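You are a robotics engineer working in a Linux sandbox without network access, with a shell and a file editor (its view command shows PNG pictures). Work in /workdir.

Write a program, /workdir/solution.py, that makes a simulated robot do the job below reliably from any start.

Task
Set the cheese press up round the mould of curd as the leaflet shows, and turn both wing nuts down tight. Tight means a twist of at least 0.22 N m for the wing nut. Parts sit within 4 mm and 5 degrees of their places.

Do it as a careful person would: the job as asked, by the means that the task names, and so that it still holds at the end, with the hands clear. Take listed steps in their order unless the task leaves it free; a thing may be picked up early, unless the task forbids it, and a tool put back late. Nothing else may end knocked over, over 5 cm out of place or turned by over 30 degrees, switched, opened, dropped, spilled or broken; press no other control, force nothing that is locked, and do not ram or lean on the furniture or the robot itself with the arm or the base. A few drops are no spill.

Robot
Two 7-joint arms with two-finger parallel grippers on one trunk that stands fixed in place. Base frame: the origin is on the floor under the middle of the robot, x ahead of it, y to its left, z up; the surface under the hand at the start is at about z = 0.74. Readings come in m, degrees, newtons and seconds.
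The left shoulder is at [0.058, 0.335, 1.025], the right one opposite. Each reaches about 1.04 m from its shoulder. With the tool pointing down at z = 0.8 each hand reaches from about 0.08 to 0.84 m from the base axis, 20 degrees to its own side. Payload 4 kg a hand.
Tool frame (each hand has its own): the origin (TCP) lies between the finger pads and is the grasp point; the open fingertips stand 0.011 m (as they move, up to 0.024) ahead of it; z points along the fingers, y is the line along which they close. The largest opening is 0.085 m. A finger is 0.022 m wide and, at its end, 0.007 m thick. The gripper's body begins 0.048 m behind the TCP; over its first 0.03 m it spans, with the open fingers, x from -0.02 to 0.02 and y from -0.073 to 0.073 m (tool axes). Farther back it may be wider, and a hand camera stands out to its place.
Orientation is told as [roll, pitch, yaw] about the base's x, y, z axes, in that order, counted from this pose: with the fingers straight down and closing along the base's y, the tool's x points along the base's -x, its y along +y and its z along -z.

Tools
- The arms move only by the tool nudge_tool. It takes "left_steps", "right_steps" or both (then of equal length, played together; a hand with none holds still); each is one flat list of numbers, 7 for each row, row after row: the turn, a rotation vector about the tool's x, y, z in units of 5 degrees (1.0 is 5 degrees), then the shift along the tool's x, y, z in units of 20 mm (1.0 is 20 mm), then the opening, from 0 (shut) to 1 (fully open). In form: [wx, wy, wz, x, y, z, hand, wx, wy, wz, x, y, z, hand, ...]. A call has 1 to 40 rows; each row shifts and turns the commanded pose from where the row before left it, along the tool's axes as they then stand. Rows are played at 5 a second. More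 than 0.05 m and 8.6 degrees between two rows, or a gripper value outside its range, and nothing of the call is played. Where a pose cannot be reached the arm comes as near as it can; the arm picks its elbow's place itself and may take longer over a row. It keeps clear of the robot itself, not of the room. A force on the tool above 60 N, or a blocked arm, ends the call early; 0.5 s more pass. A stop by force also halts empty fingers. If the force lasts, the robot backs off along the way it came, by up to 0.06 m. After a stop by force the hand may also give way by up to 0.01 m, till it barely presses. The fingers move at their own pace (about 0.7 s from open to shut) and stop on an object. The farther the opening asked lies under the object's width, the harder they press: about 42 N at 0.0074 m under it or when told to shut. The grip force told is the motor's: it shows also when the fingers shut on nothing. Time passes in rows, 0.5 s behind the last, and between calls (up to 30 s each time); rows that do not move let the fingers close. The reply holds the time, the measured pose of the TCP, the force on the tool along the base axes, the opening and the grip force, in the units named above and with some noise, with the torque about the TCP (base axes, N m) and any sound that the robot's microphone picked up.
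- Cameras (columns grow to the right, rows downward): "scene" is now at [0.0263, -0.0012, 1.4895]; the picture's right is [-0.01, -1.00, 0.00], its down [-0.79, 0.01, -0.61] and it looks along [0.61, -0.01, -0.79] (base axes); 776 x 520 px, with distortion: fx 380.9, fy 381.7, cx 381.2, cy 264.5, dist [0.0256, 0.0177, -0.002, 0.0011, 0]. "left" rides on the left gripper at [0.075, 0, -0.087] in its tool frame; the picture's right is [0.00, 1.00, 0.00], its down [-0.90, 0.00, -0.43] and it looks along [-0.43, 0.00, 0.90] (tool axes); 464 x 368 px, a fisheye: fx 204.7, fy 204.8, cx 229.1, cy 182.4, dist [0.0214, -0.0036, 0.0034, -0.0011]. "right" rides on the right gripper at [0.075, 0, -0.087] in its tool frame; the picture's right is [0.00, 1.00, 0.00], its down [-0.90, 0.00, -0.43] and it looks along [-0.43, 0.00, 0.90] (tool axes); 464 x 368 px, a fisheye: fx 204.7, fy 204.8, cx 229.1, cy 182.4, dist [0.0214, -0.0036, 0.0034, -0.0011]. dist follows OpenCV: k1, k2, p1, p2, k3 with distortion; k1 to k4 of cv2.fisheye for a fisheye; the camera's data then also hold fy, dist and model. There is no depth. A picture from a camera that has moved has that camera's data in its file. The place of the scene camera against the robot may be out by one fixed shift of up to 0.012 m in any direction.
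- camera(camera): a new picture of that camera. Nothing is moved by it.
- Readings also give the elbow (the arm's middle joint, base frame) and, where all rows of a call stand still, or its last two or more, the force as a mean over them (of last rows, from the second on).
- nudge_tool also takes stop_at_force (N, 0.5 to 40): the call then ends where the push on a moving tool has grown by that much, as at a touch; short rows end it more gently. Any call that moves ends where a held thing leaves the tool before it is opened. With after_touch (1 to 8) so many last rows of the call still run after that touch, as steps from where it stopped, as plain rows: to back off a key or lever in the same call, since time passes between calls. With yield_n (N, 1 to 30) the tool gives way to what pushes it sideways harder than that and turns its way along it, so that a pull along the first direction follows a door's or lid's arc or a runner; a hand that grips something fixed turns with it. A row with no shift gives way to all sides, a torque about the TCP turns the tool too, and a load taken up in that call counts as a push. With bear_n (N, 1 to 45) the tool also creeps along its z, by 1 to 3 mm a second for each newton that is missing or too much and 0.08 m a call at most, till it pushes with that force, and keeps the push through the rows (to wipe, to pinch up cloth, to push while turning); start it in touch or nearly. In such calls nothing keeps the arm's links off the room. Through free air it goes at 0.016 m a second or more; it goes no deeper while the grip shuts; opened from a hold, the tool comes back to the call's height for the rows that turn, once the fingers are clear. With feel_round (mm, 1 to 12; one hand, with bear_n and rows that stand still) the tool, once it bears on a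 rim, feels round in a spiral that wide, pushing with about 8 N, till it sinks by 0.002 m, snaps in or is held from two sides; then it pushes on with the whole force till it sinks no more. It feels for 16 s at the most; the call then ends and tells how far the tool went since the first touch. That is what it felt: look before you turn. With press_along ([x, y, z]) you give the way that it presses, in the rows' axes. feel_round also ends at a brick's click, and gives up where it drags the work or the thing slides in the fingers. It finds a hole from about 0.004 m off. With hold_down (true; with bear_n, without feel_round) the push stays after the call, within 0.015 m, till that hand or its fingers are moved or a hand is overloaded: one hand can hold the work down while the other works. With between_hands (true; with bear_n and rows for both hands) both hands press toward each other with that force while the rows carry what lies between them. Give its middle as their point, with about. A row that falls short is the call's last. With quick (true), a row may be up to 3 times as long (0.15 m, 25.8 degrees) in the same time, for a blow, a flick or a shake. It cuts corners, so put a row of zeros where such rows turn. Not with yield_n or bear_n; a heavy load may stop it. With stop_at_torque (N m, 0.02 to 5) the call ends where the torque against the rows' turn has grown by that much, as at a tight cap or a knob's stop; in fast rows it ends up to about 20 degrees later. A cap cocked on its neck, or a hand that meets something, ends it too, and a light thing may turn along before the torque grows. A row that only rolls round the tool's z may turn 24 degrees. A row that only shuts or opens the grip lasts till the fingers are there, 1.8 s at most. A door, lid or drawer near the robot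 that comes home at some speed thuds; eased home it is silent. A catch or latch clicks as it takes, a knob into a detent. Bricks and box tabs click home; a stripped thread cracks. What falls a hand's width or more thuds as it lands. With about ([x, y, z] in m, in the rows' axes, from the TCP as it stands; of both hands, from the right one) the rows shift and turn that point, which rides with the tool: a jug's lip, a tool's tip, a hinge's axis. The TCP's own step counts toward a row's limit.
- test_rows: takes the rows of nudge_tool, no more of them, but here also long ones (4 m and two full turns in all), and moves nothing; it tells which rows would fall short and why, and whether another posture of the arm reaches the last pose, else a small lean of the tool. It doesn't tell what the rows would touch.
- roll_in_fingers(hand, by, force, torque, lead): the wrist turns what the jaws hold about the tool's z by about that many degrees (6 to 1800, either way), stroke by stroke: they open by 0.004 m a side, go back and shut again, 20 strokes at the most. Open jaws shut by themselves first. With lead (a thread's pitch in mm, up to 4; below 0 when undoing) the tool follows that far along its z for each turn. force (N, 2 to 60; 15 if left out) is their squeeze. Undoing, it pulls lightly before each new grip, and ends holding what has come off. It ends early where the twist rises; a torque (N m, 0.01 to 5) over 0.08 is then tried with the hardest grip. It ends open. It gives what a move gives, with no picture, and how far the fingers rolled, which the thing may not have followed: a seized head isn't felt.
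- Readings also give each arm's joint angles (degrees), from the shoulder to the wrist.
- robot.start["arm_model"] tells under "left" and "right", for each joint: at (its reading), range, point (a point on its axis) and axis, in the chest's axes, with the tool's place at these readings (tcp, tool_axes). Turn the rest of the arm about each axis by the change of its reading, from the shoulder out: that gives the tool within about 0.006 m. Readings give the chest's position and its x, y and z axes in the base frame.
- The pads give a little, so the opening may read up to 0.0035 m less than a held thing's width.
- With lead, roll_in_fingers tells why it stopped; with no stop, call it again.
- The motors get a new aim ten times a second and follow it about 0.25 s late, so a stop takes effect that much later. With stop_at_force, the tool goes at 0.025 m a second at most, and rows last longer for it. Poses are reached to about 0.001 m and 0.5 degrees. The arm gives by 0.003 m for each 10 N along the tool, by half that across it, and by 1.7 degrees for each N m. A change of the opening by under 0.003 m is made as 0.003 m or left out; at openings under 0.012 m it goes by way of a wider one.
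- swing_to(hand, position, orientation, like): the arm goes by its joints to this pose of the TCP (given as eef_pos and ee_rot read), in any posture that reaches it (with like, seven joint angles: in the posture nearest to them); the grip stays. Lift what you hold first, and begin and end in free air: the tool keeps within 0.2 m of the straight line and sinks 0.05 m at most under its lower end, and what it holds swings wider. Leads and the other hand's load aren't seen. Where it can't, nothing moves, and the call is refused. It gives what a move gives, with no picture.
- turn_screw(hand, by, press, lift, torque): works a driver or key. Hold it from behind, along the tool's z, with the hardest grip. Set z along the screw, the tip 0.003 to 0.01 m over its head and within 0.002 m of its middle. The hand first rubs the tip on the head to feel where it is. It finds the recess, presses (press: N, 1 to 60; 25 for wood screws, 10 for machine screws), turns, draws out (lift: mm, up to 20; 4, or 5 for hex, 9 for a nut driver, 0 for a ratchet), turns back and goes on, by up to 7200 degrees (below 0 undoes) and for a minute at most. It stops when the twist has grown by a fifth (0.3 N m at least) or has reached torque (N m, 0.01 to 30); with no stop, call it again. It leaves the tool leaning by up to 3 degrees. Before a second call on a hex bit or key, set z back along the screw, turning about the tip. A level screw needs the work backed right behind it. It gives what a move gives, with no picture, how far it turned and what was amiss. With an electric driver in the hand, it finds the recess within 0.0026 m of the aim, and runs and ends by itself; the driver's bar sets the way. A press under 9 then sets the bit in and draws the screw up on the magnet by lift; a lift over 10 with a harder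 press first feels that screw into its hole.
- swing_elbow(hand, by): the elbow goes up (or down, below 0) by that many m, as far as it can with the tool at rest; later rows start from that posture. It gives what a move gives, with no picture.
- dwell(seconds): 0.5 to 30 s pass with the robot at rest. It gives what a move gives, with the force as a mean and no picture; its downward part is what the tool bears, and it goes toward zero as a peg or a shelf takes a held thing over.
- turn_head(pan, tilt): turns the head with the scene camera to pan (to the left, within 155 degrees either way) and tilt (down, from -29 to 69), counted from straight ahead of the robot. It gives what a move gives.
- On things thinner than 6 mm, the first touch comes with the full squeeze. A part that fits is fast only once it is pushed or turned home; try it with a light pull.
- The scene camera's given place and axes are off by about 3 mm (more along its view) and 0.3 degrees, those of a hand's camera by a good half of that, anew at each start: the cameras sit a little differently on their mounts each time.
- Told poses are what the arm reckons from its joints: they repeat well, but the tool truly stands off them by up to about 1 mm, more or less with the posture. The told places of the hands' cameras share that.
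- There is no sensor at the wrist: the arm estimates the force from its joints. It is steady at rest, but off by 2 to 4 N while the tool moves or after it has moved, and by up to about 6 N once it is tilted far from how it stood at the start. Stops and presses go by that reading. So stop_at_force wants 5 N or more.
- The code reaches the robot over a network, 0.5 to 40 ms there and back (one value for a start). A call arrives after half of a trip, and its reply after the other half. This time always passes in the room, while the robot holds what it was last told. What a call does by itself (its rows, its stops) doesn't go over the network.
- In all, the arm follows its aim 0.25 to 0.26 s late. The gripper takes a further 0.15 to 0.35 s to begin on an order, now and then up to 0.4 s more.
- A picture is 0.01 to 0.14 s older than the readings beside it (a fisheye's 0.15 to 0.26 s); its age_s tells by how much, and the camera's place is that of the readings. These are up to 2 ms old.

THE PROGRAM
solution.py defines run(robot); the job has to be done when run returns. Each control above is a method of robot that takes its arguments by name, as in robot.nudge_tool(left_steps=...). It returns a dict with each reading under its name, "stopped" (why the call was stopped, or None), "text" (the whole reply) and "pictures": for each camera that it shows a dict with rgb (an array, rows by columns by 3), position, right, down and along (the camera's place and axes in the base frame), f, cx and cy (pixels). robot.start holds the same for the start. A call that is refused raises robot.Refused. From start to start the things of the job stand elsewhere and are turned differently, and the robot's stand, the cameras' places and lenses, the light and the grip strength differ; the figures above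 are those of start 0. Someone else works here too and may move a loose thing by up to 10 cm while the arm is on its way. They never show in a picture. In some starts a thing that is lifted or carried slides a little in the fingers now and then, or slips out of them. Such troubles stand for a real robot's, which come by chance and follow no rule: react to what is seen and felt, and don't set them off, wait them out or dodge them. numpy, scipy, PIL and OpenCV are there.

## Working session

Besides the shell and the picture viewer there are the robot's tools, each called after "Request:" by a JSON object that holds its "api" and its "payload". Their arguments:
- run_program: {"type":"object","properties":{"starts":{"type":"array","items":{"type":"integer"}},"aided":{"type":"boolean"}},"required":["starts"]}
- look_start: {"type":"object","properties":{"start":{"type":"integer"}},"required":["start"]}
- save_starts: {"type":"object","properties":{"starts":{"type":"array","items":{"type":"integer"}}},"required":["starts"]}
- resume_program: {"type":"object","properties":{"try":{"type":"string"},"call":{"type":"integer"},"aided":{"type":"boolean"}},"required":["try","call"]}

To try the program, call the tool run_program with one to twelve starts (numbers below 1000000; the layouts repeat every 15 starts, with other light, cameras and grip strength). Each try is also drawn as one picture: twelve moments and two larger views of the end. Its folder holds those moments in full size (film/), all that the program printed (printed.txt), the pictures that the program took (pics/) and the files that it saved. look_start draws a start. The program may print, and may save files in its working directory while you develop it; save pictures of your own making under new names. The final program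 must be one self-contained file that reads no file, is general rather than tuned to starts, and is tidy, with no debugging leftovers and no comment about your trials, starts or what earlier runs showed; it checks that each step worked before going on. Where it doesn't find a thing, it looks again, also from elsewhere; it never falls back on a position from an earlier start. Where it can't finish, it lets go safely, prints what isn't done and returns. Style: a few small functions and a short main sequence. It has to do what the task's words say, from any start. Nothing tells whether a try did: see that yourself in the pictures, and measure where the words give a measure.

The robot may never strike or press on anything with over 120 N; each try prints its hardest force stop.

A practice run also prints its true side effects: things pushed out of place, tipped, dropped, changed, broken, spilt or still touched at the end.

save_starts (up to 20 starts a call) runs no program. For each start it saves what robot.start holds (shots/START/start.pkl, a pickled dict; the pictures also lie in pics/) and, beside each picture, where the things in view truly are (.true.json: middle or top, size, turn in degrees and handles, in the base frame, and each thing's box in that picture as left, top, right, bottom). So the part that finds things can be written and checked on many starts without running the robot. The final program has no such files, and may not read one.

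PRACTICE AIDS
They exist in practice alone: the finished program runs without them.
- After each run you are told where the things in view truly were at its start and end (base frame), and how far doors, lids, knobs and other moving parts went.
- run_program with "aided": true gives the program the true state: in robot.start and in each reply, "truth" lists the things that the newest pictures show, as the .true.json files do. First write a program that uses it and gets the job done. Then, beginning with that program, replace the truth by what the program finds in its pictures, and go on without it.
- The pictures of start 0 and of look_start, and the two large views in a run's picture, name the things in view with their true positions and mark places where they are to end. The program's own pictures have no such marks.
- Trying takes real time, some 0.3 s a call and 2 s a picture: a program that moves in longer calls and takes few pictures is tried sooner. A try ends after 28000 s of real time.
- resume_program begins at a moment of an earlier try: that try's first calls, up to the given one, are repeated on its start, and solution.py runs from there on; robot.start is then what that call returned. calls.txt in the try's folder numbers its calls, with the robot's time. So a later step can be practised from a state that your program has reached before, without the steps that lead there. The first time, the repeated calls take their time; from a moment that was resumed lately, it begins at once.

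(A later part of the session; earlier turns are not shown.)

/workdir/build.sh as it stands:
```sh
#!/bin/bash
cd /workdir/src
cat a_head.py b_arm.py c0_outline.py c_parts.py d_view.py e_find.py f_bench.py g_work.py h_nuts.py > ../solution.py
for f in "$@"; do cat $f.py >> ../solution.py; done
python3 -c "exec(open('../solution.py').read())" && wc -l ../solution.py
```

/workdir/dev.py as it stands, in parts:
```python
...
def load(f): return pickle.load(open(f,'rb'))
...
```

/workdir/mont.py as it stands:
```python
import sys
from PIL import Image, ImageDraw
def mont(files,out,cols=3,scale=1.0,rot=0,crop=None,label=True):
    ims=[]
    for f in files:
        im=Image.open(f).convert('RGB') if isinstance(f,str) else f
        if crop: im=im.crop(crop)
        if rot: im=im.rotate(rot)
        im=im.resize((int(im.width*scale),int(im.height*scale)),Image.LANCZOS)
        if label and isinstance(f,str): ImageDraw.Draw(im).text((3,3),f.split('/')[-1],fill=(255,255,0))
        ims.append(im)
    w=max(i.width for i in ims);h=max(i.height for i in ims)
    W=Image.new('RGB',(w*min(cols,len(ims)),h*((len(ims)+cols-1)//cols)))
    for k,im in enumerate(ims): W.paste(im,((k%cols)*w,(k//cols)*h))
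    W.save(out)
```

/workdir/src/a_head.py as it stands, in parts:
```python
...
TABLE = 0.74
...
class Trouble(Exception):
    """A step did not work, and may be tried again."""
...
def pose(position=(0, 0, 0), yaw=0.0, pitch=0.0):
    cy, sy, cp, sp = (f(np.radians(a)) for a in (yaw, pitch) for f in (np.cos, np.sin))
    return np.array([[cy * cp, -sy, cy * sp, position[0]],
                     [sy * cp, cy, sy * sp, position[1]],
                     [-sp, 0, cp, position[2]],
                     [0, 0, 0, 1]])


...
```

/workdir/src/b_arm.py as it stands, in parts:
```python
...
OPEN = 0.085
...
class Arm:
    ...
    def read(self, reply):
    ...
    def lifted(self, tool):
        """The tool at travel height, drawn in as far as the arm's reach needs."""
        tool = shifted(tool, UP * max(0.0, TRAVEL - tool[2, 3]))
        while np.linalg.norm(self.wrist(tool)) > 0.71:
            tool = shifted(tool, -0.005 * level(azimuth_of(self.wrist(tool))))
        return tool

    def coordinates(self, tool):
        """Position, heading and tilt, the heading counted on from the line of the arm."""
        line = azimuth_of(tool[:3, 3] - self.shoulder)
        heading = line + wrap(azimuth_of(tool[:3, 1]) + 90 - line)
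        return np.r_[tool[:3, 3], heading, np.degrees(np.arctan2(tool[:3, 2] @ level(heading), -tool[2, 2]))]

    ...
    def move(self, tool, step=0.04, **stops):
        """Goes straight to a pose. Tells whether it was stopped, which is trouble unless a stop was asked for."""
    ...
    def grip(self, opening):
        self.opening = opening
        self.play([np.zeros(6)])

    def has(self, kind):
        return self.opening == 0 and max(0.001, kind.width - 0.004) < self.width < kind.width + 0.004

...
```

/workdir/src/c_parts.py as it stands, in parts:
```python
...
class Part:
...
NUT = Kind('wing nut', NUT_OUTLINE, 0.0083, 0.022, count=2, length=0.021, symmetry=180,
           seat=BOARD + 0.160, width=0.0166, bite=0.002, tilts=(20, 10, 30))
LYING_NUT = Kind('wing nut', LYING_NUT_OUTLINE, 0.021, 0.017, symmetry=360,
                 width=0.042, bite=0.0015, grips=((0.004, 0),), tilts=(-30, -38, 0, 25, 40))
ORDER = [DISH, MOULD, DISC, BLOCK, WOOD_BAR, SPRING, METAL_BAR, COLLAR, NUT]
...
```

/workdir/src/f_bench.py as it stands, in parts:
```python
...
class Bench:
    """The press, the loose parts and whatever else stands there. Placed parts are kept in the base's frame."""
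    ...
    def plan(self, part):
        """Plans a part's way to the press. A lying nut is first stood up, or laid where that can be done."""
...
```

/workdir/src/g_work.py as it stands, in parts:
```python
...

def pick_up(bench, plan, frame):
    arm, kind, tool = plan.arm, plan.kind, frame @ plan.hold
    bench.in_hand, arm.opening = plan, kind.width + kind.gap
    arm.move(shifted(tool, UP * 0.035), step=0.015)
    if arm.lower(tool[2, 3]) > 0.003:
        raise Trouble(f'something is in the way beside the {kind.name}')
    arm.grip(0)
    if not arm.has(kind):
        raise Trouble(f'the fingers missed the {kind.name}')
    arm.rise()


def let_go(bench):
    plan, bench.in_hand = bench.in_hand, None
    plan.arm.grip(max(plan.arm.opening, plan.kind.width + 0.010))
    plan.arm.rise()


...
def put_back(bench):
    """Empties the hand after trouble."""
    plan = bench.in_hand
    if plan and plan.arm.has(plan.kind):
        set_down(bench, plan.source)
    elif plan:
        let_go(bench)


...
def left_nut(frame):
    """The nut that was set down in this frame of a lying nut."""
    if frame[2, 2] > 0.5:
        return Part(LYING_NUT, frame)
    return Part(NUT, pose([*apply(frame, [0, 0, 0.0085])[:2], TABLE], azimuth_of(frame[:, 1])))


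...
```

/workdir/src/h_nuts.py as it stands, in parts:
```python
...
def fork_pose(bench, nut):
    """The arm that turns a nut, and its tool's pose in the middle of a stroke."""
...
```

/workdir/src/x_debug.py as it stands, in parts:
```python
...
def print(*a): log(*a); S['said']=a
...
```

```bash
cd /workdir; python3 - <<'E'
def sub(p,*pairs):
    s=open('src/'+p).read()
    for a,b in pairs:
        assert a in s,(p,a)
        s=s.replace(a,b)
    open('src/'+p,'w').write(s)
sub('g_work.py',('''    if not arm.has(kind):
        raise Trouble(f'the fingers missed''','''    if not arm.has(kind):
        let_go(bench)
        raise Trouble(f'the fingers missed'''),
("plan.arm.grip(max(plan.arm.opening, plan.kind.width + 0.010))","plan.arm.grip(min(OPEN, max(plan.arm.width, plan.kind.width) + 0.010))"),
("    if plan and plan.arm.has(plan.kind):","    if plan and plan.arm.opening == 0 and plan.arm.width > 0.0015:"),
("        pick_up(bench, plan, frame)\n","        plan.arm.move(plan.arm.lifted(frame @ plan.hold))\n        pick_up(bench, plan, frame)\n"))
E
./build.sh x_lib x_debug; cat > tplan.py <<'E'
exec(open('dev.py').read())
import json,sys
for s in range(15):
    T={}
    for f in glob.glob(f'shots/{s}/pics/*.true.json'):
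        d=json.load(open(f)); L=d if isinstance(d,list) else d.get('things',d)
        for t in L: T[(t['name'],tuple(t['centre']))]=t
    T=list(T.values())
    if s==5: T.append(dict(name='cheese press base',centre=[.71,-.05,0],yaw=-90))
    class R: start=pickle.load(open(f'shots/{s}/start.pkl','rb'))
    W=Bench(R); b=[t for t in T if t['name']=='cheese press base'][0]; W.base=pose([*b['centre'][:2],TABLE],b['yaw']); W.loose=[p for p in map(to_part,T) if p]
    out=[]; t0=time.time()
    for kind in ORDER:
        while (ps:=[p for p in W.loose if p.kind.name==kind.name]):
            p=ps[-1]
            try: pl=W.plan(p)
            except Trouble: out.append(kind.name[-4:]+' NONE'); continue
            c=pl.arm.coordinates(pl.source@pl.hold); d=pl.arm.coordinates(pl.goal@pl.hold)
            out.append(f"{kind.name[-3:]}{'L'*(p.kind is LYING_NUT)} {pl.arm.name[0]}{pl.cost:.0f}/{c[4]:.0f}")
            W.loose.remove(p)
            if p.kind is LYING_NUT: W.loose.append(left_nut(pl.goal))
            else: W.placed.append(Part(kind,np.linalg.inv(W.base)@pl.goal))
    f=[fork_pose(W,p) for p in W.placed if p.kind is NUT]
    print(s,round(time.time()-t0),W.base[:2,3],round(b['yaw']),' | '.join(out),[(a.name[0],round(np.degrees(np.arccos(-m[2,2])))) for a,m in f])
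E
python3 tplan.py
```

```text
1277 ../solution.py
0 2 [0.61 0.  ] -90 ish l0/15 | uld r0/15 | isc l1/25 | ock r0/25 | bar r0/20 | ing r0/25 | ing l0/25 | bar r4/20 | lar r0/25 | lar l0/25 | nutL r4/-30 | nut r1/10 | nutL l4/-38 | nut l0/20 [('r', 0), ('l', 0)]
1 2 [0.61 0.  ] -90 ish l0/15 | uld r0/15 | isc l0/25 | ock r0/25 | bar l1/20 | ing r0/25 | ing l0/25 | bar r1/20 | lar r0/25 | lar l0/25 | nutL r3/-30 | nut r0/10 | nutL l4/-30 | nut l0/20 [('r', 0), ('l', 0)]
2 2 [ 0.61 -0.05] -90 ish l0/15 | uld r0/15 | isc l0/25 | ock r0/25 | bar r0/20 | ing r0/25 | ing l0/25 | bar l1/20 | lar r0/25 | lar l1/25 | nutL r2/52 | nut r0/10 | nutL l1/-38 | nut l0/20 [('r', 0), ('l', 0)]
3 2 [0.61 0.  ] -90 ish l0/15 | uld r0/15 | isc l0/25 | ock r0/25 | bar l1/20 | ing r0/25 | ing l0/25 | bar r1/20 | lar r0/25 | lar l0/25 | nutL l23/40 | nutL l9/-30 | nut l1/20 | nutL l7/-0 | nutL l9/-30 | nut l1/20 [('r', 0), ('l', 0)]
4 2 [ 0.61 -0.05] -90 ish l0/15 | uld r0/15 | isc l0/25 | ock r0/25 | bar r0/20 | ing r0/25 | ing l0/25 | bar r0/20 | lar r0/25 | lar r0/25 | nutL r10/-30 | nut r0/20 | nutL l5/-38 | nut l0/20 [('r', 0), ('l', 0)]
5 2 [ 0.71 -0.05] -90 ish l0/15 | uld r0/15 | isc l0/25 | ock r0/25 | bar r6/20 | ing r0/25 | ing l0/25 | bar r1/20 | lar r0/25 | lar l0/25 | nutL r10/-0 | nutL r5/-30 | nut r0/10 | nutL r27/25 | nutL r5/-38 | nut r0/20 [('r', 3), ('l', 6)]
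6 2 [ 0.51 -0.05] -90 ish l0/15 | uld r0/15 | isc l1/25 | ock r0/25 | bar r0/20 | ing r0/25 | ing l0/25 | bar r4/20 | lar l0/25 | lar r0/25 | nutL r4/-38 | nut r2/10 | nutL l16/-30 | nut l2/10 [('l', 0), ('l', 0)]
7 2 [ 0.56 -0.1 ] -90 ish l0/15 | uld r0/15 | isc l1/25 | ock r1/12 | bar r1/20 | ing r0/25 | ing l0/12 | bar r0/20 | lar r0/25 | lar l0/25 | nutL r7/-30 | nut r1/20 | nutL l2/-38 | nut l0/10 [('r', 0), ('l', 0)]
8 2 [ 0.56 -0.1 ] -90 ish l0/15 | uld r0/15 | isc l0/25 | ock r0/12 | bar r0/20 | ing r1/12 | ing l0/25 | bar r1/20 | lar r0/25 | lar l0/25 | nutL r1/52 | nut r0/20 | nutL l4/-38 | nut l1/20 [('r', 0), ('l', 0)]
9 2 [0.66 0.1 ] -90 ish l0/15 | uld r0/28 | isc l0/25 | ock r0/25 | bar l1/10 | ing r0/25 | ing l0/25 | bar l0/20 | lar l0/25 | lar l0/25 | nutL r3/-38 | nut r0/20 | nutL l16/-30 | nut l1/20 [('l', 3), ('l', 0)]
10 2 [ 0.61 -0.05] -90 ish l0/15 | uld r0/15 | isc l0/25 | ock r0/25 | bar l1/20 | ing r0/25 | ing l0/25 | bar l0/20 | lar r0/25 | lar r0/25 | nutL r3/52 | nut r3/10 | nutL l4/-38 | nut l1/20 [('r', 0), ('l', 0)]
11 2 [0.56 0.  ] -90 ish l0/15 | uld r0/15 | isc l0/12 | ock l0/25 | bar r0/20 | ing r0/25 | ing l1/25 | bar r1/20 | lar r0/12 | lar l0/25 | nutL r4/-38 | nut r1/20 | nutL l5/-30 | nut l2/10 [('l', 0), ('l', 0)]
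12 2 [0.71 0.05] -90 ish l0/15 | uld r0/15 | isc l0/25 | ock r0/25 | bar r16/30 | ing l0/25 | ing l0/25 | bar r3/42 | lar r0/25 | lar l0/25 | nutL r4/-38 | nut r1/20 | nutL l3/-30 | nut l1/10 [('r', 6), ('l', 3)]
13 2 [ 0.56 -0.1 ] -90 ish l0/15 | uld r0/15 | isc l1/25 | ock r0/25 | bar r0/20 | ing r0/25 | ing l0/25 | bar r1/20 | lar r0/25 | lar l0/25 | nutL r2/52 | nut r0/10 | nutL l10/-30 | nut l1/20 [('r', 0), ('l', 0)]
14 2 [0.66 0.  ] -90 ish l0/15 | uld r0/15 | isc l0/25 | ock r0/25 | bar r0/20 | ing r0/25 | ing l0/25 | bar r0/20 | lar l0/25 | lar l0/25 | nutL r4/-38 | nut l0/20 | nutL l7/-30 | nut l0/20 [('r', 0), ('l', 0)]
```

Request:
{"api": "run_program", "payload": {"starts": [2,3,5,7,9,12], "aided": true}}

```text
start 2: the program ran to its end; ended at 737 s after 445 calls; force stops 0; side effects: none; picture: runs/017_start2/film.png
truly, at the start (base frame, m): whey dish middle [0.661, 0.174, 0.75], turned 79.0 degrees; cheese mould middle [0.812, -0.476, 0.77], turned -138.0 degrees; yellow pressing disc middle [0.516, 0.145, 0.755], turned -86.0 degrees; red pusher block middle [0.614, -0.226, 0.758], turned -48.0 degrees; wooden pressing bar middle [0.421, 0.143, 0.749], turned -84.0 degrees; metal top bar middle [0.444, -0.121, 0.745], turned -90.0 degrees; spring middle [0.681, 0.332, 0.756], turned 10.0 degrees; brass collar middle [0.437, 0.352, 0.744], turned 36.0 degrees; spring middle [0.58, -0.386, 0.756], turned 158.0 degrees; brass collar middle [0.554, -0.251, 0.744], turned 175.0 degrees; wing nut middle [0.792, 0.191, 0.748], turned -33.0 degrees; wing nut middle [0.618, -0.52, 0.748], turned 176.0 degrees; cheese press base middle [0.61, -0.05, 0.838], turned -90.0 degrees
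truly, at the end (base frame, m): whey dish middle [0.609, -0.05, 0.78], turned -53.0 degrees; cheese mould middle [0.608, -0.05, 0.804], turned -45.0 degrees; yellow pressing disc middle [0.609, -0.05, 0.823], turned -86.0 degrees; red pusher block middle [0.609, -0.051, 0.836], turned -123.0 degrees; wooden pressing bar middle [0.61, -0.05, 0.863], turned -90.0 degrees; metal top bar middle [0.61, -0.049, 0.909], turned -90.0 degrees; spring middle [0.609, 0.038, 0.888], turned -155.0 degrees; brass collar middle [0.54, 0.111, 0.75], turned -30.0 degrees; spring middle [0.61, -0.137, 0.888], turned -37.0 degrees; brass collar middle [0.609, 0.038, 0.918], turned -35.0 degrees; wing nut middle [0.792, 0.191, 0.748], turned -33.0 degrees; wing nut middle [0.618, -0.52, 0.748], turned 176.0 degrees
t 737.1 Stopped because the brass collar could not be set in its place. Not done: placing the brass collar, placing the wing nut, placing the wing nut, tightening the wing nuts.

start 3: the program ran to its end; ended at 668 s after 394 calls; force stops 0; side effects: none; picture: runs/017_start3/film.png
truly, at the start (base frame, m): whey dish middle [0.684, 0.205, 0.75], turned -100.0 degrees; cheese mould middle [0.691, -0.277, 0.77], turned 119.0 degrees; yellow pressing disc middle [0.521, 0.328, 0.755], turned 79.0 degrees; red pusher block middle [0.811, -0.303, 0.758], turned -19.0 degrees; wooden pressing bar middle [0.416, 0.238, 0.749], turned -103.0 degrees; metal top bar middle [0.438, -0.277, 0.745], turned 79.0 degrees; spring middle [0.54, 0.245, 0.756], turned -116.0 degrees; brass collar middle [0.705, 0.354, 0.744], turned -4.0 degrees; spring middle [0.41, 0.002, 0.756], turned 118.0 degrees; brass collar middle [0.547, -0.179, 0.744], turned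 79.0 degrees; wing nut middle [0.623, 0.416, 0.748], turned 96.0 degrees; wing nut middle [0.838, -0.042, 0.748], turned 41.0 degrees; cheese press base middle [0.61, 0.0, 0.838], turned -90.0 degrees
truly, at the end (base frame, m): whey dish middle [0.608, 0.0, 0.78], turned 111.0 degrees; cheese mould middle [0.609, 0.001, 0.804], turned -145.0 degrees; yellow pressing disc middle [0.61, 0.002, 0.823], turned 20.0 degrees; red pusher block middle [0.61, 0.003, 0.836], turned -49.0 degrees; wooden pressing bar middle [0.609, 0.0, 0.863], turned 90.0 degrees; metal top bar middle [0.438, -0.277, 0.745], turned 79.0 degrees; spring middle [0.592, 0.149, 0.749], turned 8.0 degrees; brass collar middle [0.705, 0.354, 0.744], turned -4.0 degrees; spring middle [0.609, 0.089, 0.888], turned -125.0 degrees; brass collar middle [0.547, -0.179, 0.744], turned 79.0 degrees; wing nut middle [0.623, 0.416, 0.748], turned 96.0 degrees; wing nut middle [0.838, -0.042, 0.748], turned 41.0 degrees
t 667.5 Stopped because the spring could not be set in its place. Not done: placing the spring, placing the metal bar, placing the brass collar, placing the brass collar, placing the wing nut, placing the wing nut, tightening the wing nuts.

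start 5: the program ran to its end; ended at 2114 s after 1159 calls; force stops 0; side effects: none; picture: runs/017_start5/film.png
truly, at the start (base frame, m): whey dish middle [0.773, 0.215, 0.75], turned -82.0 degrees; cheese mould middle [0.78, -0.393, 0.77], turned 16.0 degrees; yellow pressing disc middle [0.627, 0.149, 0.755], turned -81.0 degrees; red pusher block middle [0.638, -0.278, 0.758], turned 158.0 degrees; wooden pressing bar middle [0.514, 0.222, 0.749], turned 87.0 degrees; metal top bar middle [0.544, -0.342, 0.745], turned 108.0 degrees; spring middle [0.639, 0.311, 0.756], turned -144.0 degrees; brass collar middle [0.634, 0.254, 0.744], turned 64.0 degrees; spring middle [0.761, -0.3, 0.756], turned 29.0 degrees; brass collar middle [0.606, -0.492, 0.744], turned -48.0 degrees; wing nut middle [0.845, 0.02, 0.748], turned -70.0 degrees; wing nut middle [0.645, -0.379, 0.748], turned 79.0 degrees
truly, at the end (base frame, m): whey dish middle [0.715, -0.107, 0.779], turned -179.0 degrees; cheese mould middle [0.715, -0.107, 0.803], turned 103.0 degrees; yellow pressing disc middle [0.717, -0.107, 0.822], turned -130.0 degrees; red pusher block middle [0.717, -0.107, 0.835], turned 96.0 degrees; wooden pressing bar middle [0.717, -0.108, 0.862], turned 85.0 degrees; metal top bar middle [0.716, -0.109, 0.908], turned -94.0 degrees; spring middle [0.723, -0.02, 0.887], turned 76.0 degrees; brass collar middle [0.724, -0.02, 0.918], turned -80.0 degrees; spring middle [0.711, -0.196, 0.886], turned 70.0 degrees; brass collar middle [0.71, -0.196, 0.917], turned 114.0 degrees; wing nut middle [0.71, -0.196, 0.932], turned -60.0 degrees; wing nut middle [0.723, -0.021, 0.933], turned 119.0 degrees
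t 2114.2 Stopped because DEV TIME LIMIT. Not done: tightening the wing nuts.

start 7: the program ran to its end; ended at 1406 s after 794 calls; force stops 0; side effects: none; picture: runs/017_start7/film.png
truly, at the start (base frame, m): whey dish middle [0.647, 0.118, 0.75], turned 155.0 degrees; cheese mould middle [0.784, -0.281, 0.77], turned 103.0 degrees; yellow pressing disc middle [0.413, 0.187, 0.755], turned -5.0 degrees; red pusher block middle [0.428, -0.285, 0.758], turned 73.0 degrees; wooden pressing bar middle [0.399, 0.007, 0.749], turned -100.0 degrees; metal top bar middle [0.632, -0.509, 0.745], turned -169.0 degrees; spring middle [0.679, -0.077, 0.756], turned 94.0 degrees; brass collar middle [0.54, 0.32, 0.744], turned 66.0 degrees; spring middle [0.773, -0.175, 0.756], turned -14.0 degrees; brass collar middle [0.609, -0.274, 0.744], turned 78.0 degrees; wing nut middle [0.729, 0.242, 0.748], turned -39.0 degrees; wing nut middle [0.568, -0.36, 0.748], turned -107.0 degrees; cheese press base middle [0.56, -0.1, 0.838], turned -90.0 degrees
truly, at the end (base frame, m): whey dish middle [0.56, -0.096, 0.78], turned -11.0 degrees; cheese mould middle [0.559, -0.095, 0.803], turned -171.0 degrees; yellow pressing disc middle [0.559, -0.095, 0.822], turned -83.0 degrees; red pusher block middle [0.559, -0.095, 0.835], turned -109.0 degrees; wooden pressing bar middle [0.559, -0.096, 0.862], turned -94.0 degrees; metal top bar middle [0.56, -0.096, 0.908], turned -94.0 degrees; spring middle [0.566, -0.009, 0.887], turned -28.0 degrees; brass collar middle [0.554, -0.184, 0.917], turned -106.0 degrees; spring middle [0.554, -0.183, 0.886], turned 26.0 degrees; brass collar middle [0.564, -0.008, 0.918], turned 88.0 degrees; wing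 nut middle [0.564, -0.009, 0.933], turned 58.0 degrees; wing nut middle [0.553, -0.184, 0.932], turned 178.0 degrees
t 1406.5 The press is set up and both wing nuts are tight.

start 9: the program ran to its end; ended at 2107 s after 1004 calls; force stops 0; side effects: none; picture: runs/017_start9/film.png
truly, at the start (base frame, m): whey dish middle [0.789, 0.318, 0.75], turned -157.0 degrees; cheese mould middle [0.869, -0.1, 0.77], turned -138.0 degrees; yellow pressing disc middle [0.575, 0.411, 0.755], turned 14.0 degrees; red pusher block middle [0.494, 0.018, 0.758], turned 60.0 degrees; wooden pressing bar middle [0.484, 0.211, 0.749], turned 107.0 degrees; metal top bar middle [0.571, -0.148, 0.745], turned -86.0 degrees; spring middle [0.715, 0.472, 0.756], turned -118.0 degrees; brass collar middle [0.654, 0.283, 0.744], turned -66.0 degrees; spring middle [0.606, -0.301, 0.756], turned 127.0 degrees; brass collar middle [0.722, -0.093, 0.744], turned 78.0 degrees; wing nut middle [0.467, 0.518, 0.748], turned -59.0 degrees; wing nut middle [0.726, -0.25, 0.748], turned -99.0 degrees; cheese press base middle [0.66, 0.1, 0.838], turned -90.0 degrees
truly, at the end (base frame, m): whey dish middle [0.661, 0.1, 0.78], turned 114.0 degrees; cheese mould middle [0.66, 0.099, 0.804], turned -136.0 degrees; yellow pressing disc middle [0.659, 0.1, 0.823], turned -61.0 degrees; red pusher block middle [0.494, 0.018, 0.758], turned 60.0 degrees; wooden pressing bar middle [0.484, 0.211, 0.749], turned 107.0 degrees; metal top bar middle [0.571, -0.148, 0.745], turned -86.0 degrees; spring middle [0.715, 0.472, 0.756], turned -118.0 degrees; brass collar middle [0.654, 0.283, 0.744], turned -66.0 degrees; spring middle [0.606, -0.301, 0.756], turned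 127.0 degrees; brass collar middle [0.722, -0.093, 0.744], turned 78.0 degrees; wing nut middle [0.467, 0.518, 0.748], turned -59.0 degrees; wing nut middle [0.726, -0.25, 0.748], turned -99.0 degrees
t 2107.0 Stopped because DEV TIME LIMIT. Not done: placing the pusher block, placing the wooden bar, placing the spring, placing the spring, placing the metal bar, placing the brass collar, placing the brass collar, placing the wing nut, placing the wing nut, tightening the wing nuts.

start 12: the program ran to its end; ended at 2102 s after 1594 calls; force stops 0; side effects: none; picture: runs/017_start12/film.png
truly, at the start (base frame, m): whey dish middle [0.777, 0.31, 0.75], turned -61.0 degrees; cheese mould middle [0.812, -0.19, 0.77], turned -80.0 degrees; yellow pressing disc middle [0.606, 0.28, 0.755], turned -84.0 degrees; red pusher block middle [0.521, -0.222, 0.758], turned 33.0 degrees; wooden pressing bar middle [0.504, 0.222, 0.749], turned -87.0 degrees; metal top bar middle [0.515, -0.052, 0.745], turned -84.0 degrees; spring middle [0.576, 0.124, 0.756], turned 47.0 degrees; brass collar middle [0.794, 0.481, 0.744], turned -180.0 degrees; spring middle [0.598, -0.108, 0.756], turned 139.0 degrees; brass collar middle [0.624, -0.286, 0.744], turned -12.0 degrees; wing nut middle [0.612, 0.423, 0.748], turned 55.0 degrees; wing nut middle [0.513, -0.366, 0.748], turned 77.0 degrees; cheese press base middle [0.71, 0.05, 0.838], turned -90.0 degrees
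truly, at the end (base frame, m): whey dish middle [0.713, 0.06, 0.78], turned -154.0 degrees; cheese mould middle [0.714, 0.061, 0.804], turned -5.0 degrees; yellow pressing disc middle [0.715, 0.062, 0.823], turned -145.0 degrees; red pusher block middle [0.714, 0.062, 0.836], turned 93.0 degrees; wooden pressing bar middle [0.529, 0.294, 0.749], turned -87.0 degrees; metal top bar middle [0.515, -0.052, 0.745], turned -84.0 degrees; spring middle [0.576, 0.124, 0.756], turned 47.0 degrees; brass collar middle [0.794, 0.481, 0.744], turned -180.0 degrees; spring middle [0.598, -0.108, 0.756], turned 139.0 degrees; brass collar middle [0.624, -0.286, 0.744], turned -12.0 degrees; wing nut middle [0.612, 0.423, 0.748], turned 55.0 degrees; wing nut middle [0.513, -0.366, 0.748], turned 77.0 degrees
t 2102.1 Stopped because DEV TIME LIMIT. Not done: placing the wooden bar, placing the spring, placing the spring, placing the metal bar, placing the brass collar, placing the brass collar, placing the wing nut, placing the wing nut, tightening the wing nuts.
```

```bash
cd /workdir; for s in 2 3; do echo "=== $s"; grep -n -E "STOP|SOUND|Trying|PLACED|plan|work_in" runs/017_start$s/log.txt | cut -c1-170 | tail -42; done
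```

```text
=== 2
47:189 PLACED pressing disc [ 2.6  0.6 68. ]
48:189 plan pusher block right cost 0 from [ 0.61 -0.23] h 75 tilt 25 to [ 0.6  -0.05] h 0 tilt 25
55:232    lower work_in short -1.0 F [2.7 0.  2.7] w 0.0421 xy [604.1 -48.7]
58:238 PLACED pusher block [ 0.1  0.8 78. ]
59:238 plan wooden bar right cost 0 from [0.42 0.14] h 96 tilt 20 to [ 0.61 -0.05] h 90 tilt 20
67:272    lower work_in short 81.2 F [ 1.3 -0.5  1.8] w 0.0338 xy [607.4 -52.8]
68:284    lower work_in short 0.1 F [ 1.  -2.9  2.3] w 0.0338 xy [609.4 -54.1]
71:292 PLACED wooden bar [  0.3  -0.9 114. ]
72:292 plan spring left cost 0 from [0.68 0.33] h 60 tilt 25 to [0.61 0.04] h -120 tilt 25
75:318 STOP stopped in row 5 (left hand): the held thing left the tool; the commanded pose is now the measured one
76:318 Trying again: the left arm was stopped in row 5 (left hand): the held thing left the tool; the commanded pose is now the measured one.
77:320 plan spring left cost 0 from [0.68 0.33] h 60 tilt 25 to [0.61 0.04] h -120 tilt 25
86:361    lower work_in short -0.5 F [0.3 0.8 3. ] w 0.0184 xy [611.6  40.9]
89:368 PLACED spring [ 86.9   1.3 132. ]
90:368 plan spring right cost 0 from [ 0.58 -0.39] h -75 tilt 25 to [ 0.61 -0.14] h 90 tilt 25
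99:426    lower work_in short -0.4 F [ 2.2 -0.1  1.3] w 0.0191 xy [ 609.2 -142. ]
102:432 PLACED spring [-86.   -0.1 132. ]
103:432 plan metal bar left cost 0 from [ 0.44 -0.12] h -91 tilt 20 to [ 0.61 -0.05] h -90 tilt 20
112:474    lower work_in short 0.4 F [-2.  -1.9  0.3] w 0.0281 xy [611. -46.]
115:480 PLACED metal bar [  0.4  -0.5 164. ]
116:480 plan brass collar right cost 0 from [ 0.55 -0.24] h -60 tilt 25 to [0.61 0.03] h 90 tilt 25
125:531    lower work_in short 0.9 F [ 5.4 -1.2  2.7] w 0.022 xy [608.4  33.7]
128:537 PLACED brass collar [ 87.5   0.2 174. ]
129:537 plan brass collar left cost 1 from [0.44 0.35] h 105 tilt 12 to [ 0.6  -0.14] h -60 tilt 12
132:568 STOP stopped (left hand): the held thing left the tool; the commanded pose is now the measured one
133:568 Trying again: the left arm was stopped on its way.
139:592 plan brass collar right cost 0 from [0.53 0.11] h -45 tilt 25 to [ 0.61 -0.14] h 90 tilt 25
142:619 Trying again: the fingers missed the brass collar.
143:619 plan brass collar right cost 0 from [0.53 0.11] h -30 tilt 25 to [ 0.61 -0.14] h 90 tilt 25
146:635 Trying again: the fingers missed the brass collar.
147:635 plan brass collar right cost 0 from [0.53 0.12] h -30 tilt 25 to [ 0.61 -0.14] h 90 tilt 25
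150:652 Trying again: the fingers missed the brass collar.
151:652 plan brass collar right cost 0 from [0.53 0.11] h -30 tilt 25 to [ 0.61 -0.14] h 90 tilt 25
154:668 Trying again: the fingers missed the brass collar.
155:668 plan brass collar right cost 0 from [0.53 0.11] h -30 tilt 25 to [ 0.61 -0.14] h 90 tilt 25
158:683 Trying again: the fingers missed the brass collar.
159:683 plan brass collar right cost 0 from [0.53 0.12] h -30 tilt 25 to [ 0.61 -0.14] h 90 tilt 25
162:699 Trying again: the fingers missed the brass collar.
163:699 plan brass collar right cost 0 from [0.53 0.12] h -30 tilt 25 to [ 0.61 -0.14] h 90 tilt 25
166:714 Trying again: the fingers missed the brass collar.
167:714 plan brass collar right cost 0 from [0.53 0.12] h -30 tilt 25 to [ 0.61 -0.14] h 90 tilt 25
170:729 Trying again: the fingers missed the brass collar.
=== 3
44:177 PLACED cheese mould [ 1.8  1.4 34. ]
45:177 plan pressing disc left cost 0 from [0.52 0.32] h 75 tilt 25 to [0.61 0.  ] h -0 tilt 25
48:203 STOP stopped in row 6 (left hand): the held thing left the tool; the commanded pose is now the measured one
49:203 Trying again: the left arm was stopped in row 6 (left hand): the held thing left the tool; the commanded pose is now the measured one.
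50:205 plan pressing disc left cost 0 from [0.52 0.32] h 75 tilt 25 to [0.61 0.  ] h -0 tilt 25
57:235    lower work_in short 0.6 F [-0.1 -0.9  0.1] w 0.0216 xy [606.1   0.4]
60:242 PLACED pressing disc [-0.5 -1.  68. ]
61:242 plan pusher block right cost 0 from [ 0.81 -0.3 ] h 30 tilt 25 to [0.61 0.  ] h 0 tilt 25
68:286    lower work_in short 0.0 F [1.4 1.1 2.8] w 0.0413 xy [608.4   2.7]
71:291 PLACED pusher block [ 2.   0.4 78. ]
72:291 plan wooden bar left cost 1 from [0.42 0.24] h 77 tilt 20 to [0.61 0.01] h -90 tilt 20
80:346    lower work_in short 0.6 F [-0.4 -2.6 -0.2] w 0.034 xy [610.1   3.4]
83:352 PLACED wooden bar [ -0.5   0.5 114. ]
84:352 plan spring left cost 0 from [0.54 0.24] h 60 tilt 25 to [0.61 0.09] h -105 tilt 25
87:374 STOP stopped in row 3 (left hand): the held thing left the tool; the commanded pose is now the measured one
88:374 Trying again: the left arm was stopped in row 3 (left hand): the held thing left the tool; the commanded pose is now the measured one.
89:378 plan spring left cost 0 from [0.54 0.24] h 60 tilt 25 to [0.61 0.09] h -105 tilt 25
91:383 plan spring right cost 0 from [0.4  0.01] h -30 tilt 25 to [0.61 0.08] h 90 tilt 25
100:439    lower work_in short 0.8 F [ 1.8 -0.7 -0.6] w 0.0184 xy [610.3  84.8]
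103:445 PLACED spring [ 85.2  -1.3 132. ]
104:445 plan spring left cost 0 from [0.5  0.23] h 60 tilt 25 to [ 0.61 -0.08] h -105 tilt 25
107:474 Trying again: the fingers missed the spring.
108:474 plan spring left cost 0 from [0.51 0.23] h 60 tilt 25 to [ 0.61 -0.08] h -105 tilt 25
110:479 plan spring left cost 0 from [0.52 0.23] h 60 tilt 25 to [ 0.61 -0.08] h -105 tilt 25
113:498 Trying again: the fingers missed the spring.
114:498 plan spring left cost 0 from [0.52 0.23] h 60 tilt 25 to [ 0.61 -0.08] h -105 tilt 25
117:513 Trying again: the fingers missed the spring.
118:513 plan spring left cost 0 from [0.51 0.23] h 60 tilt 25 to [ 0.61 -0.08] h -105 tilt 25
128:542 plan spring left cost 0 from [0.56 0.16] h -75 tilt 25 to [ 0.61 -0.08] h -105 tilt 25
130:558 plan spring left cost 0 from [0.54 0.15] h -90 tilt 25 to [ 0.61 -0.08] h -105 tilt 25
133:577 Trying again: the fingers missed the spring.
134:577 plan spring left cost 0 from [0.54 0.15] h -90 tilt 25 to [ 0.61 -0.08] h -105 tilt 25
137:592 Trying again: the fingers missed the spring.
138:592 plan spring left cost 0 from [0.55 0.15] h -90 tilt 25 to [ 0.61 -0.08] h -105 tilt 25
141:609 Trying again: the fingers missed the spring.
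142:609 plan spring left cost 0 from [0.56 0.15] h -90 tilt 25 to [ 0.61 -0.08] h -105 tilt 25
145:626 Trying again: the fingers missed the spring.
146:626 plan spring left cost 0 from [0.57 0.15] h -90 tilt 25 to [ 0.61 -0.08] h -105 tilt 25
149:638 STOP stopped in row 1 (left hand): the held thing left the tool; the commanded pose is now the measured one
150:643 Trying again: the fingers missed the spring.
151:643 plan spring left cost 0 from [0.57 0.16] h -75 tilt 25 to [ 0.61 -0.08] h -105 tilt 25
154:661 Trying again: the fingers missed the spring.
```

```bash
cd /workdir; sed -n '129,142p' runs/017_start2/log.txt | cut -c1-170; grep -E "^[0-9]+ 5[56][0-9]" runs/017_start2/calls.txt; sed -n '84,92p;104,112p' runs/017_start3/log.txt | cut -c1-170; for s in 5 9 12; do echo "=== $s"; grep -n -E "STOP|SOUND|Trying|PLACED|work_in|turn" runs/017_start$s/log.txt | cut -c1-130 | head -48; done
```

```text
537 plan brass collar left cost 1 from [0.44 0.35] h 105 tilt 12 to [ 0.6  -0.14] h -60 tilt 12
554    v40 find brass collar  0.67 [0.437 0.353] err [-0.3  1.   0.5] truetilt 0
559    lower pick_up short -0.2 F [-0.2 -0.7  3.2] w 0.041 xy [437.1 350.8]
568 STOP stopped (left hand): the held thing left the tool; the commanded pose is now the measured one
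568 Trying again: the left arm was stopped on its way.
576    v40 find press base  0.41 [ 0.594 -0.051] err [-16.3  -1.1   0. ] truetilt 0 yaw -0.1
592    v42 find press base  0.47 [ 0.61 -0.05] 
592    v42 find brass collar  0.42 [0.538 0.107] 
592    v42 find wing nut lying 0.66 [ 0.616 -0.518] 
592    v42 find wing nut lying 0.66 [0.793 0.192] 
592 plan brass collar right cost 0 from [0.53 0.11] h -45 tilt 25 to [ 0.61 -0.14] h 90 tilt 25
607    v43 find brass collar  0.47 [0.537 0.111] err [-1.9  1.8 -5.5] truetilt 90
613    lower pick_up short -0.2 F [1.2 0.  0.8] w 0.041 xy [534.  113.4]
619 Trying again: the fingers missed the brass collar.
334 550.7 s swing_to
335 552.8 s nudge_tool
336 554.0 s dwell
337 554.0 s camera
338 555.3 s nudge_tool
339 559.4 s nudge_tool
340 560.5 s nudge_tool
341 561.6 s nudge_tool
342 563.3 s nudge_tool
343 567.7 s swing_to
344 569.0 s nudge_tool
352 plan spring left cost 0 from [0.54 0.24] h 60 tilt 25 to [0.61 0.09] h -105 tilt 25
366    v27 find spring  0.67 [0.54  0.246] err [-0.4  1.   0. ] truetilt 0
372    lower pick_up short 1.2 F [0.9 0.2 0.8] w 0.0392 xy [537.  241.9]
374 STOP stopped in row 3 (left hand): the held thing left the tool; the commanded pose is now the measured one
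374 Trying again: the left arm was stopped in row 3 (left hand): the held thing left the tool; the commanded pose is now the measured one.
378 plan spring left cost 0 from [0.54 0.24] h 60 tilt 25 to [0.61 0.09] h -105 tilt 25
383    v28 find spring  0.37 [0.507 0.235] err [-4.8 -0.   7. ] truetilt 90
383 plan spring right cost 0 from [0.4  0.01] h -30 tilt 25 to [0.61 0.08] h 90 tilt 25
407    v29 find spring  0.68 [0.411 0.005] err [1.3 3.  0. ] truetilt 0
445 plan spring left cost 0 from [0.5  0.23] h 60 tilt 25 to [ 0.61 -0.08] h -105 tilt 25
463    v33 find spring  0.47 [0.509 0.237] err [-2.7  2.5  7. ] truetilt 90
469    lower pick_up short -0.7 F [-0.3 -0.3  0.5] w 0.0388 xy [506.9 233.9]
474 Trying again: the fingers missed the spring.
474 plan spring left cost 0 from [0.51 0.23] h 60 tilt 25 to [ 0.61 -0.08] h -105 tilt 25
479    v34 find spring  0.47 [0.521 0.233] err [1.2 4.  7. ] truetilt 90
479 plan spring left cost 0 from [0.52 0.23] h 60 tilt 25 to [ 0.61 -0.08] h -105 tilt 25
486    v35 find spring  0.55 [0.522 0.233] err [1.8 3.6 7. ] truetilt 90
492    lower pick_up short 0.1 F [ 1.4 -1.3  0.3] w 0.0388 xy [519.9 229.2]
=== 5
22:97    lower work_in short -1.3 F [ 1.1 -2.7 -0.5] w 0.004 xy [646.2 -44. ]
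25:104 PLACED whey dish [-0.3  1.  30. ]
33:146    lower work_in short 0.1 F [-1.9 -0.4 -2.6] w 0.0048 xy [661.9 -54.2]
36:152 PLACED cheese mould [ 0.1  2.4 34. ]
44:192    lower work_in short 0.0 F [ 1.1 -0.2 -1.6] w 0.022 xy [705.7 -48.3]
47:198 PLACED pressing disc [ 2.2 -0.4 68. ]
55:244    lower work_in short 0.8 F [-1.2 -0.6  0.6] w 0.0416 xy [706.3 -50.7]
58:250 PLACED pusher block [-0.2  0.2 78. ]
68:283    lower work_in short 81.9 F [-1.7 -0.2  1. ] w 0.034 xy [709.5 -52.2]
69:297    lower work_in short 3.4 F [-2.3 -4.2  1.4] w 0.034 xy [710.1 -54.5]
70:302    lower work_in short 0.1 F [-1.1 -1.7 -0.9] w 0.034 xy [710.3 -54.2]
73:308 PLACED wooden bar [  0.6  -0.8 114. ]
83:359    lower work_in short -1.9 F [ 1.7 -3.3  0.5] w 0.0192 xy [708.8  43.4]
86:365 PLACED spring [ 86.3  -1.7 132. ]
96:406    lower work_in short 38.3 F [-1.6 -1.5 -0.2] w 0.0192 xy [ 710.1 -141.8]
97:413    lower work_in short -1.3 F [-1.6  1.  -0.6] w 0.0192 xy [ 710.9 -143.4]
100:418 PLACED spring [-88.   -1.9 132. ]
109:468    lower work_in short 8.2 F [ 0.1 -3.2 -0.3] w 0.028 xy [709.1 -56.2]
110:474    lower work_in short 8.0 F [-1.5 -3.3 -1.3] w 0.028 xy [710.1 -56.4]
111:481    lower work_in short 8.3 F [-0.5 -1.8 -1.6] w 0.028 xy [709.3 -56. ]
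112:488    lower work_in short 8.0 F [ 1.9 -2.1 -1.2] w 0.028 xy [708.5 -56.1]
113:495    lower work_in short 7.3 F [-1.7 -3.5 -1.7] w 0.028 xy [710.7 -55.6]
114:501    lower work_in short 3.0 F [ 1.6 -3.3 -0.2] w 0.028 xy [708.7 -55.5]
115:506    lower work_in short 0.5 F [ 1.8 -1.2 -1. ] w 0.028 xy [709.  -55.5]
118:512 PLACED metal bar [ -2.    0.5 164. ]
128:563    lower work_in short 0.2 F [ 2.5 -1.7 -1.1] w 0.0208 xy [708.8  44. ]
131:569 PLACED brass collar [ 87.5   0.6 174. ]
141:617    lower work_in short -0.4 F [-2.1 -0.9  0. ] w 0.0216 xy [ 709. -143.]
144:623 PLACED brass collar [-88.9   0.2 174. ]
160:758 STOP stopped in row 16 (right hand): the held thing left the tool; the commanded pose is now the measured one
173:812    lower work_in short -0.6 F [-0.1 -0.2 -2.5] w 0.0168 xy [706.2  37.4]
176:820 PLACED wing nut [ 86.5   0.7 190. ]
184:860 Trying again: the fingers missed the wing nut.
195:915 Trying again: the wing nut is not where it was seen.
215:1018    lower work_in short -0.1 F [-1.  -1.  -0.7] w 0.0164 xy [ 709.4 -142.6]
218:1023 PLACED wing nut [-89.5  -0.7 190. ]
219:1023 turn left lean 6
220:1043    lower turn_nut short -0.2 F [-1.3 -0.4  0. ] w 0.0552 xy [706.5  40.5]
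231:1178 turned True 1711
232:1178 turn right lean 3
233:1199    lower turn_nut short -0.0 F [-0.1 -1.1 -0.9] w 0.0552 xy [ 706.9 -136.1]
244:1330 turned True 1769
245:1330 turn right lean 3
246:1342    lower turn_nut short -0.3 F [-1.4 -1.1 -0.1] w 0.0548 xy [ 707.1 -136.1]
252:1476 STOP stopped in row 1 (right hand): the held thing left the tool; the commanded pose is now the measured one
257:1490 turned False 741
258:1490 turn left lean 6
259:1512    lower turn_nut short 0.5 F [-1.1  1.6 -0.5] w 0.0548 xy [707.1  40.6]
=== 9
22:94    lower work_in short 0.1 F [1.3 1.  2.3] w 0.0035 xy [722.9 105.3]
25:101 PLACED whey dish [ 0.6 -0.8 30. ]
33:142    lower work_in short -0.6 F [ 0.7  1.2 -1.3] w 0.0051 xy [641.2 141.4]
36:148 PLACED cheese mould [-0.3 -0.9 34. ]
44:192    lower work_in short 0.4 F [ 0.5 -0.7  0.2] w 0.0219 xy [656.  100.2]
47:198 PLACED pressing disc [ 1.9  1.1 68. ]
102:438 Trying again: the pusher block is not where it was seen.
168:720 Trying again: the pusher block is not where it was seen.
234:998 Trying again: the pusher block is not where it was seen.
300:1279 Trying again: the pusher block is not where it was seen.
366:1561 Trying again: the pusher block is not where it was seen.
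432:1846 Trying again: the pusher block is not where it was seen.
=== 12
22:93    lower work_in short -0.6 F [0.8 0.4 0.4] w 0.0031 xy [647.3  54.9]
25:100 PLACED whey dish [-0.1  1.  30. ]
33:142    lower work_in short 0.2 F [-1.4  0.  -3.2] w 0.0047 xy [663.2  46.4]
36:148 PLACED cheese mould [ 0.8  0.5 34. ]
44:191    lower work_in short -0.2 F [ 1.2 -0.4 -1.5] w 0.022 xy [706.1  50.5]
47:197 PLACED pressing disc [ 0.  -0.5 68. ]
55:242    lower work_in short -0.2 F [-1.6 -1.7  2.6] w 0.0418 xy [704.1  50.2]
58:248 PLACED pusher block [ 0.3  0.5 78. ]
66:286    lower work_in short 55.5 F [ 0.6 -0.1 -2.5] w 0.0341 xy [709.3  44.8]
67:297    lower work_in short 4.5 F [-1.1 -1.7  4.1] w 0.0341 xy [710.4  43. ]
68:305    lower work_in short 4.5 F [ 0.   1.7 -0.7] w 0.0341 xy [710.5  43.2]
69:311    lower work_in short 5.1 F [ 1.1 -4.   3.3] w 0.0341 xy [708.8  45. ]
70:318    lower work_in short 4.3 F [0.1 2.5 4.5] w 0.0341 xy [709.3  43.2]
71:324    lower work_in short 5.3 F [-0.8 -1.3 -0.1] w 0.0341 xy [710.1  45.1]
72:331    lower work_in short 4.6 F [4.1 1.  5.6] w 0.0341 xy [708.5  42.9]
73:337    lower work_in short 5.0 F [-2.3 -2.2  0.4] w 0.0341 xy [710.5  43.8]
76:364    lower work_in short 11.5 F [ 1.5 -3.4 -4.2] w 0.0341 xy [709.4  45. ]
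77:371    lower work_in short 5.0 F [-0.6  0.6 -2.4] w 0.0341 xy [710.3  44.1]
78:378    lower work_in short 4.7 F [-2.3  1.  -3.8] w 0.0341 xy [710.8  43.3]
79:384    lower work_in short 5.2 F [-1.1 -0.6 -0.3] w 0.0341 xy [709.7  45.3]
80:389    lower work_in short 4.7 F [-1.1  4.3  2.5] w 0.0341 xy [710.   43.1]
81:394    lower work_in short 5.2 F [-4.6 -5.1  2.2] w 0.0341 xy [711.9  45.2]
82:401    lower work_in short 5.4 F [ 3.2 -1.4 -1.6] w 0.0341 xy [708.7  44. ]
83:407    lower work_in short 5.7 F [-2.7 -2.6 -1.2] w 0.0341 xy [712.6  44.3]
86:423    lower work_in short 80.8 F [ 0.8 -2.2  0.1] w 0.0341 xy [710.2  46.5]
87:433    lower work_in short 69.1 F [ 0.9  0.5 -0.4] w 0.0341 xy [710.8  44.7]
88:442    lower work_in short 57.9 F [ 2.1  1.9 -2.1] w 0.0341 xy [711.2  44.2]
89:454    lower work_in short 5.6 F [0.1 1.1 0.5] w 0.0341 xy [711.3  43. ]
90:460    lower work_in short 5.8 F [-2.8  2.4 -0.5] w 0.0341 xy [711.4  43. ]
91:467    lower work_in short 11.6 F [-0.6  1.  -0.9] w 0.0341 xy [710.8  42.5]
92:475    lower work_in short 5.1 F [-0.8  0.7 -0.1] w 0.0341 xy [710.8  42.4]
93:482    lower work_in short 6.3 F [-1.2  2.1 -1. ] w 0.0341 xy [711.3  42.2]
94:489    lower work_in short 6.3 F [-1.1 -0.8 -3. ] w 0.0341 xy [710.3  42.1]
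95:497    lower work_in short 5.5 F [-0.6  3.3  0.8] w 0.0341 xy [710.1  42.2]
96:503    lower work_in short 6.5 F [-1.  -1.9 -1.4] w 0.0341 xy [711.4  42.1]
97:511    lower work_in short 5.8 F [ 1.1 -1.2  1.1] w 0.0341 xy [710.2  42.2]
98:518    lower work_in short 6.1 F [-1.1 -3.9 -2.7] w 0.0341 xy [711.3  42.4]
101:534    lower work_in short 80.1 F [ 0.7 -0.4 -0.6] w 0.0341 xy [709.8  46. ]
102:552    lower work_in short 8.7 F [-1.1 -3.3 -0.7] w 0.0341 xy [711.3  42.8]
103:558    lower work_in short 6.7 F [-4.4 -0.5  0.4] w 0.0341 xy [711.8  41.1]
104:564    lower work_in short 7.9 F [ 1.  -1.9 -0.3] w 0.0341 xy [710.6  44.6]
105:571    lower work_in short 7.1 F [ 1.9  1.7 -3.8] w 0.0341 xy [709.4  42.7]
106:577    lower work_in short 8.2 F [-0.3 -0.5 -0.5] w 0.0341 xy [711.4  44.8]
107:584    lower work_in short 7.0 F [ 1.8 -0.2  0.5] w 0.0341 xy [708.8  43.2]
108:590    lower work_in short 8.3 F [-3.  -2.9 -0.3] w 0.0341 xy [711.4  44.7]
109:595 Trying again: the wooden bar does not go into its place.
128:693    lower work_in short 4.1 F [-1.8 -2.   2.2] w 0.0341 xy [710.6  43.1]
129:700    lower work_in short 4.6 F [-0.1 -0.2 -0.5] w 0.0341 xy [711.3  43.2]
```

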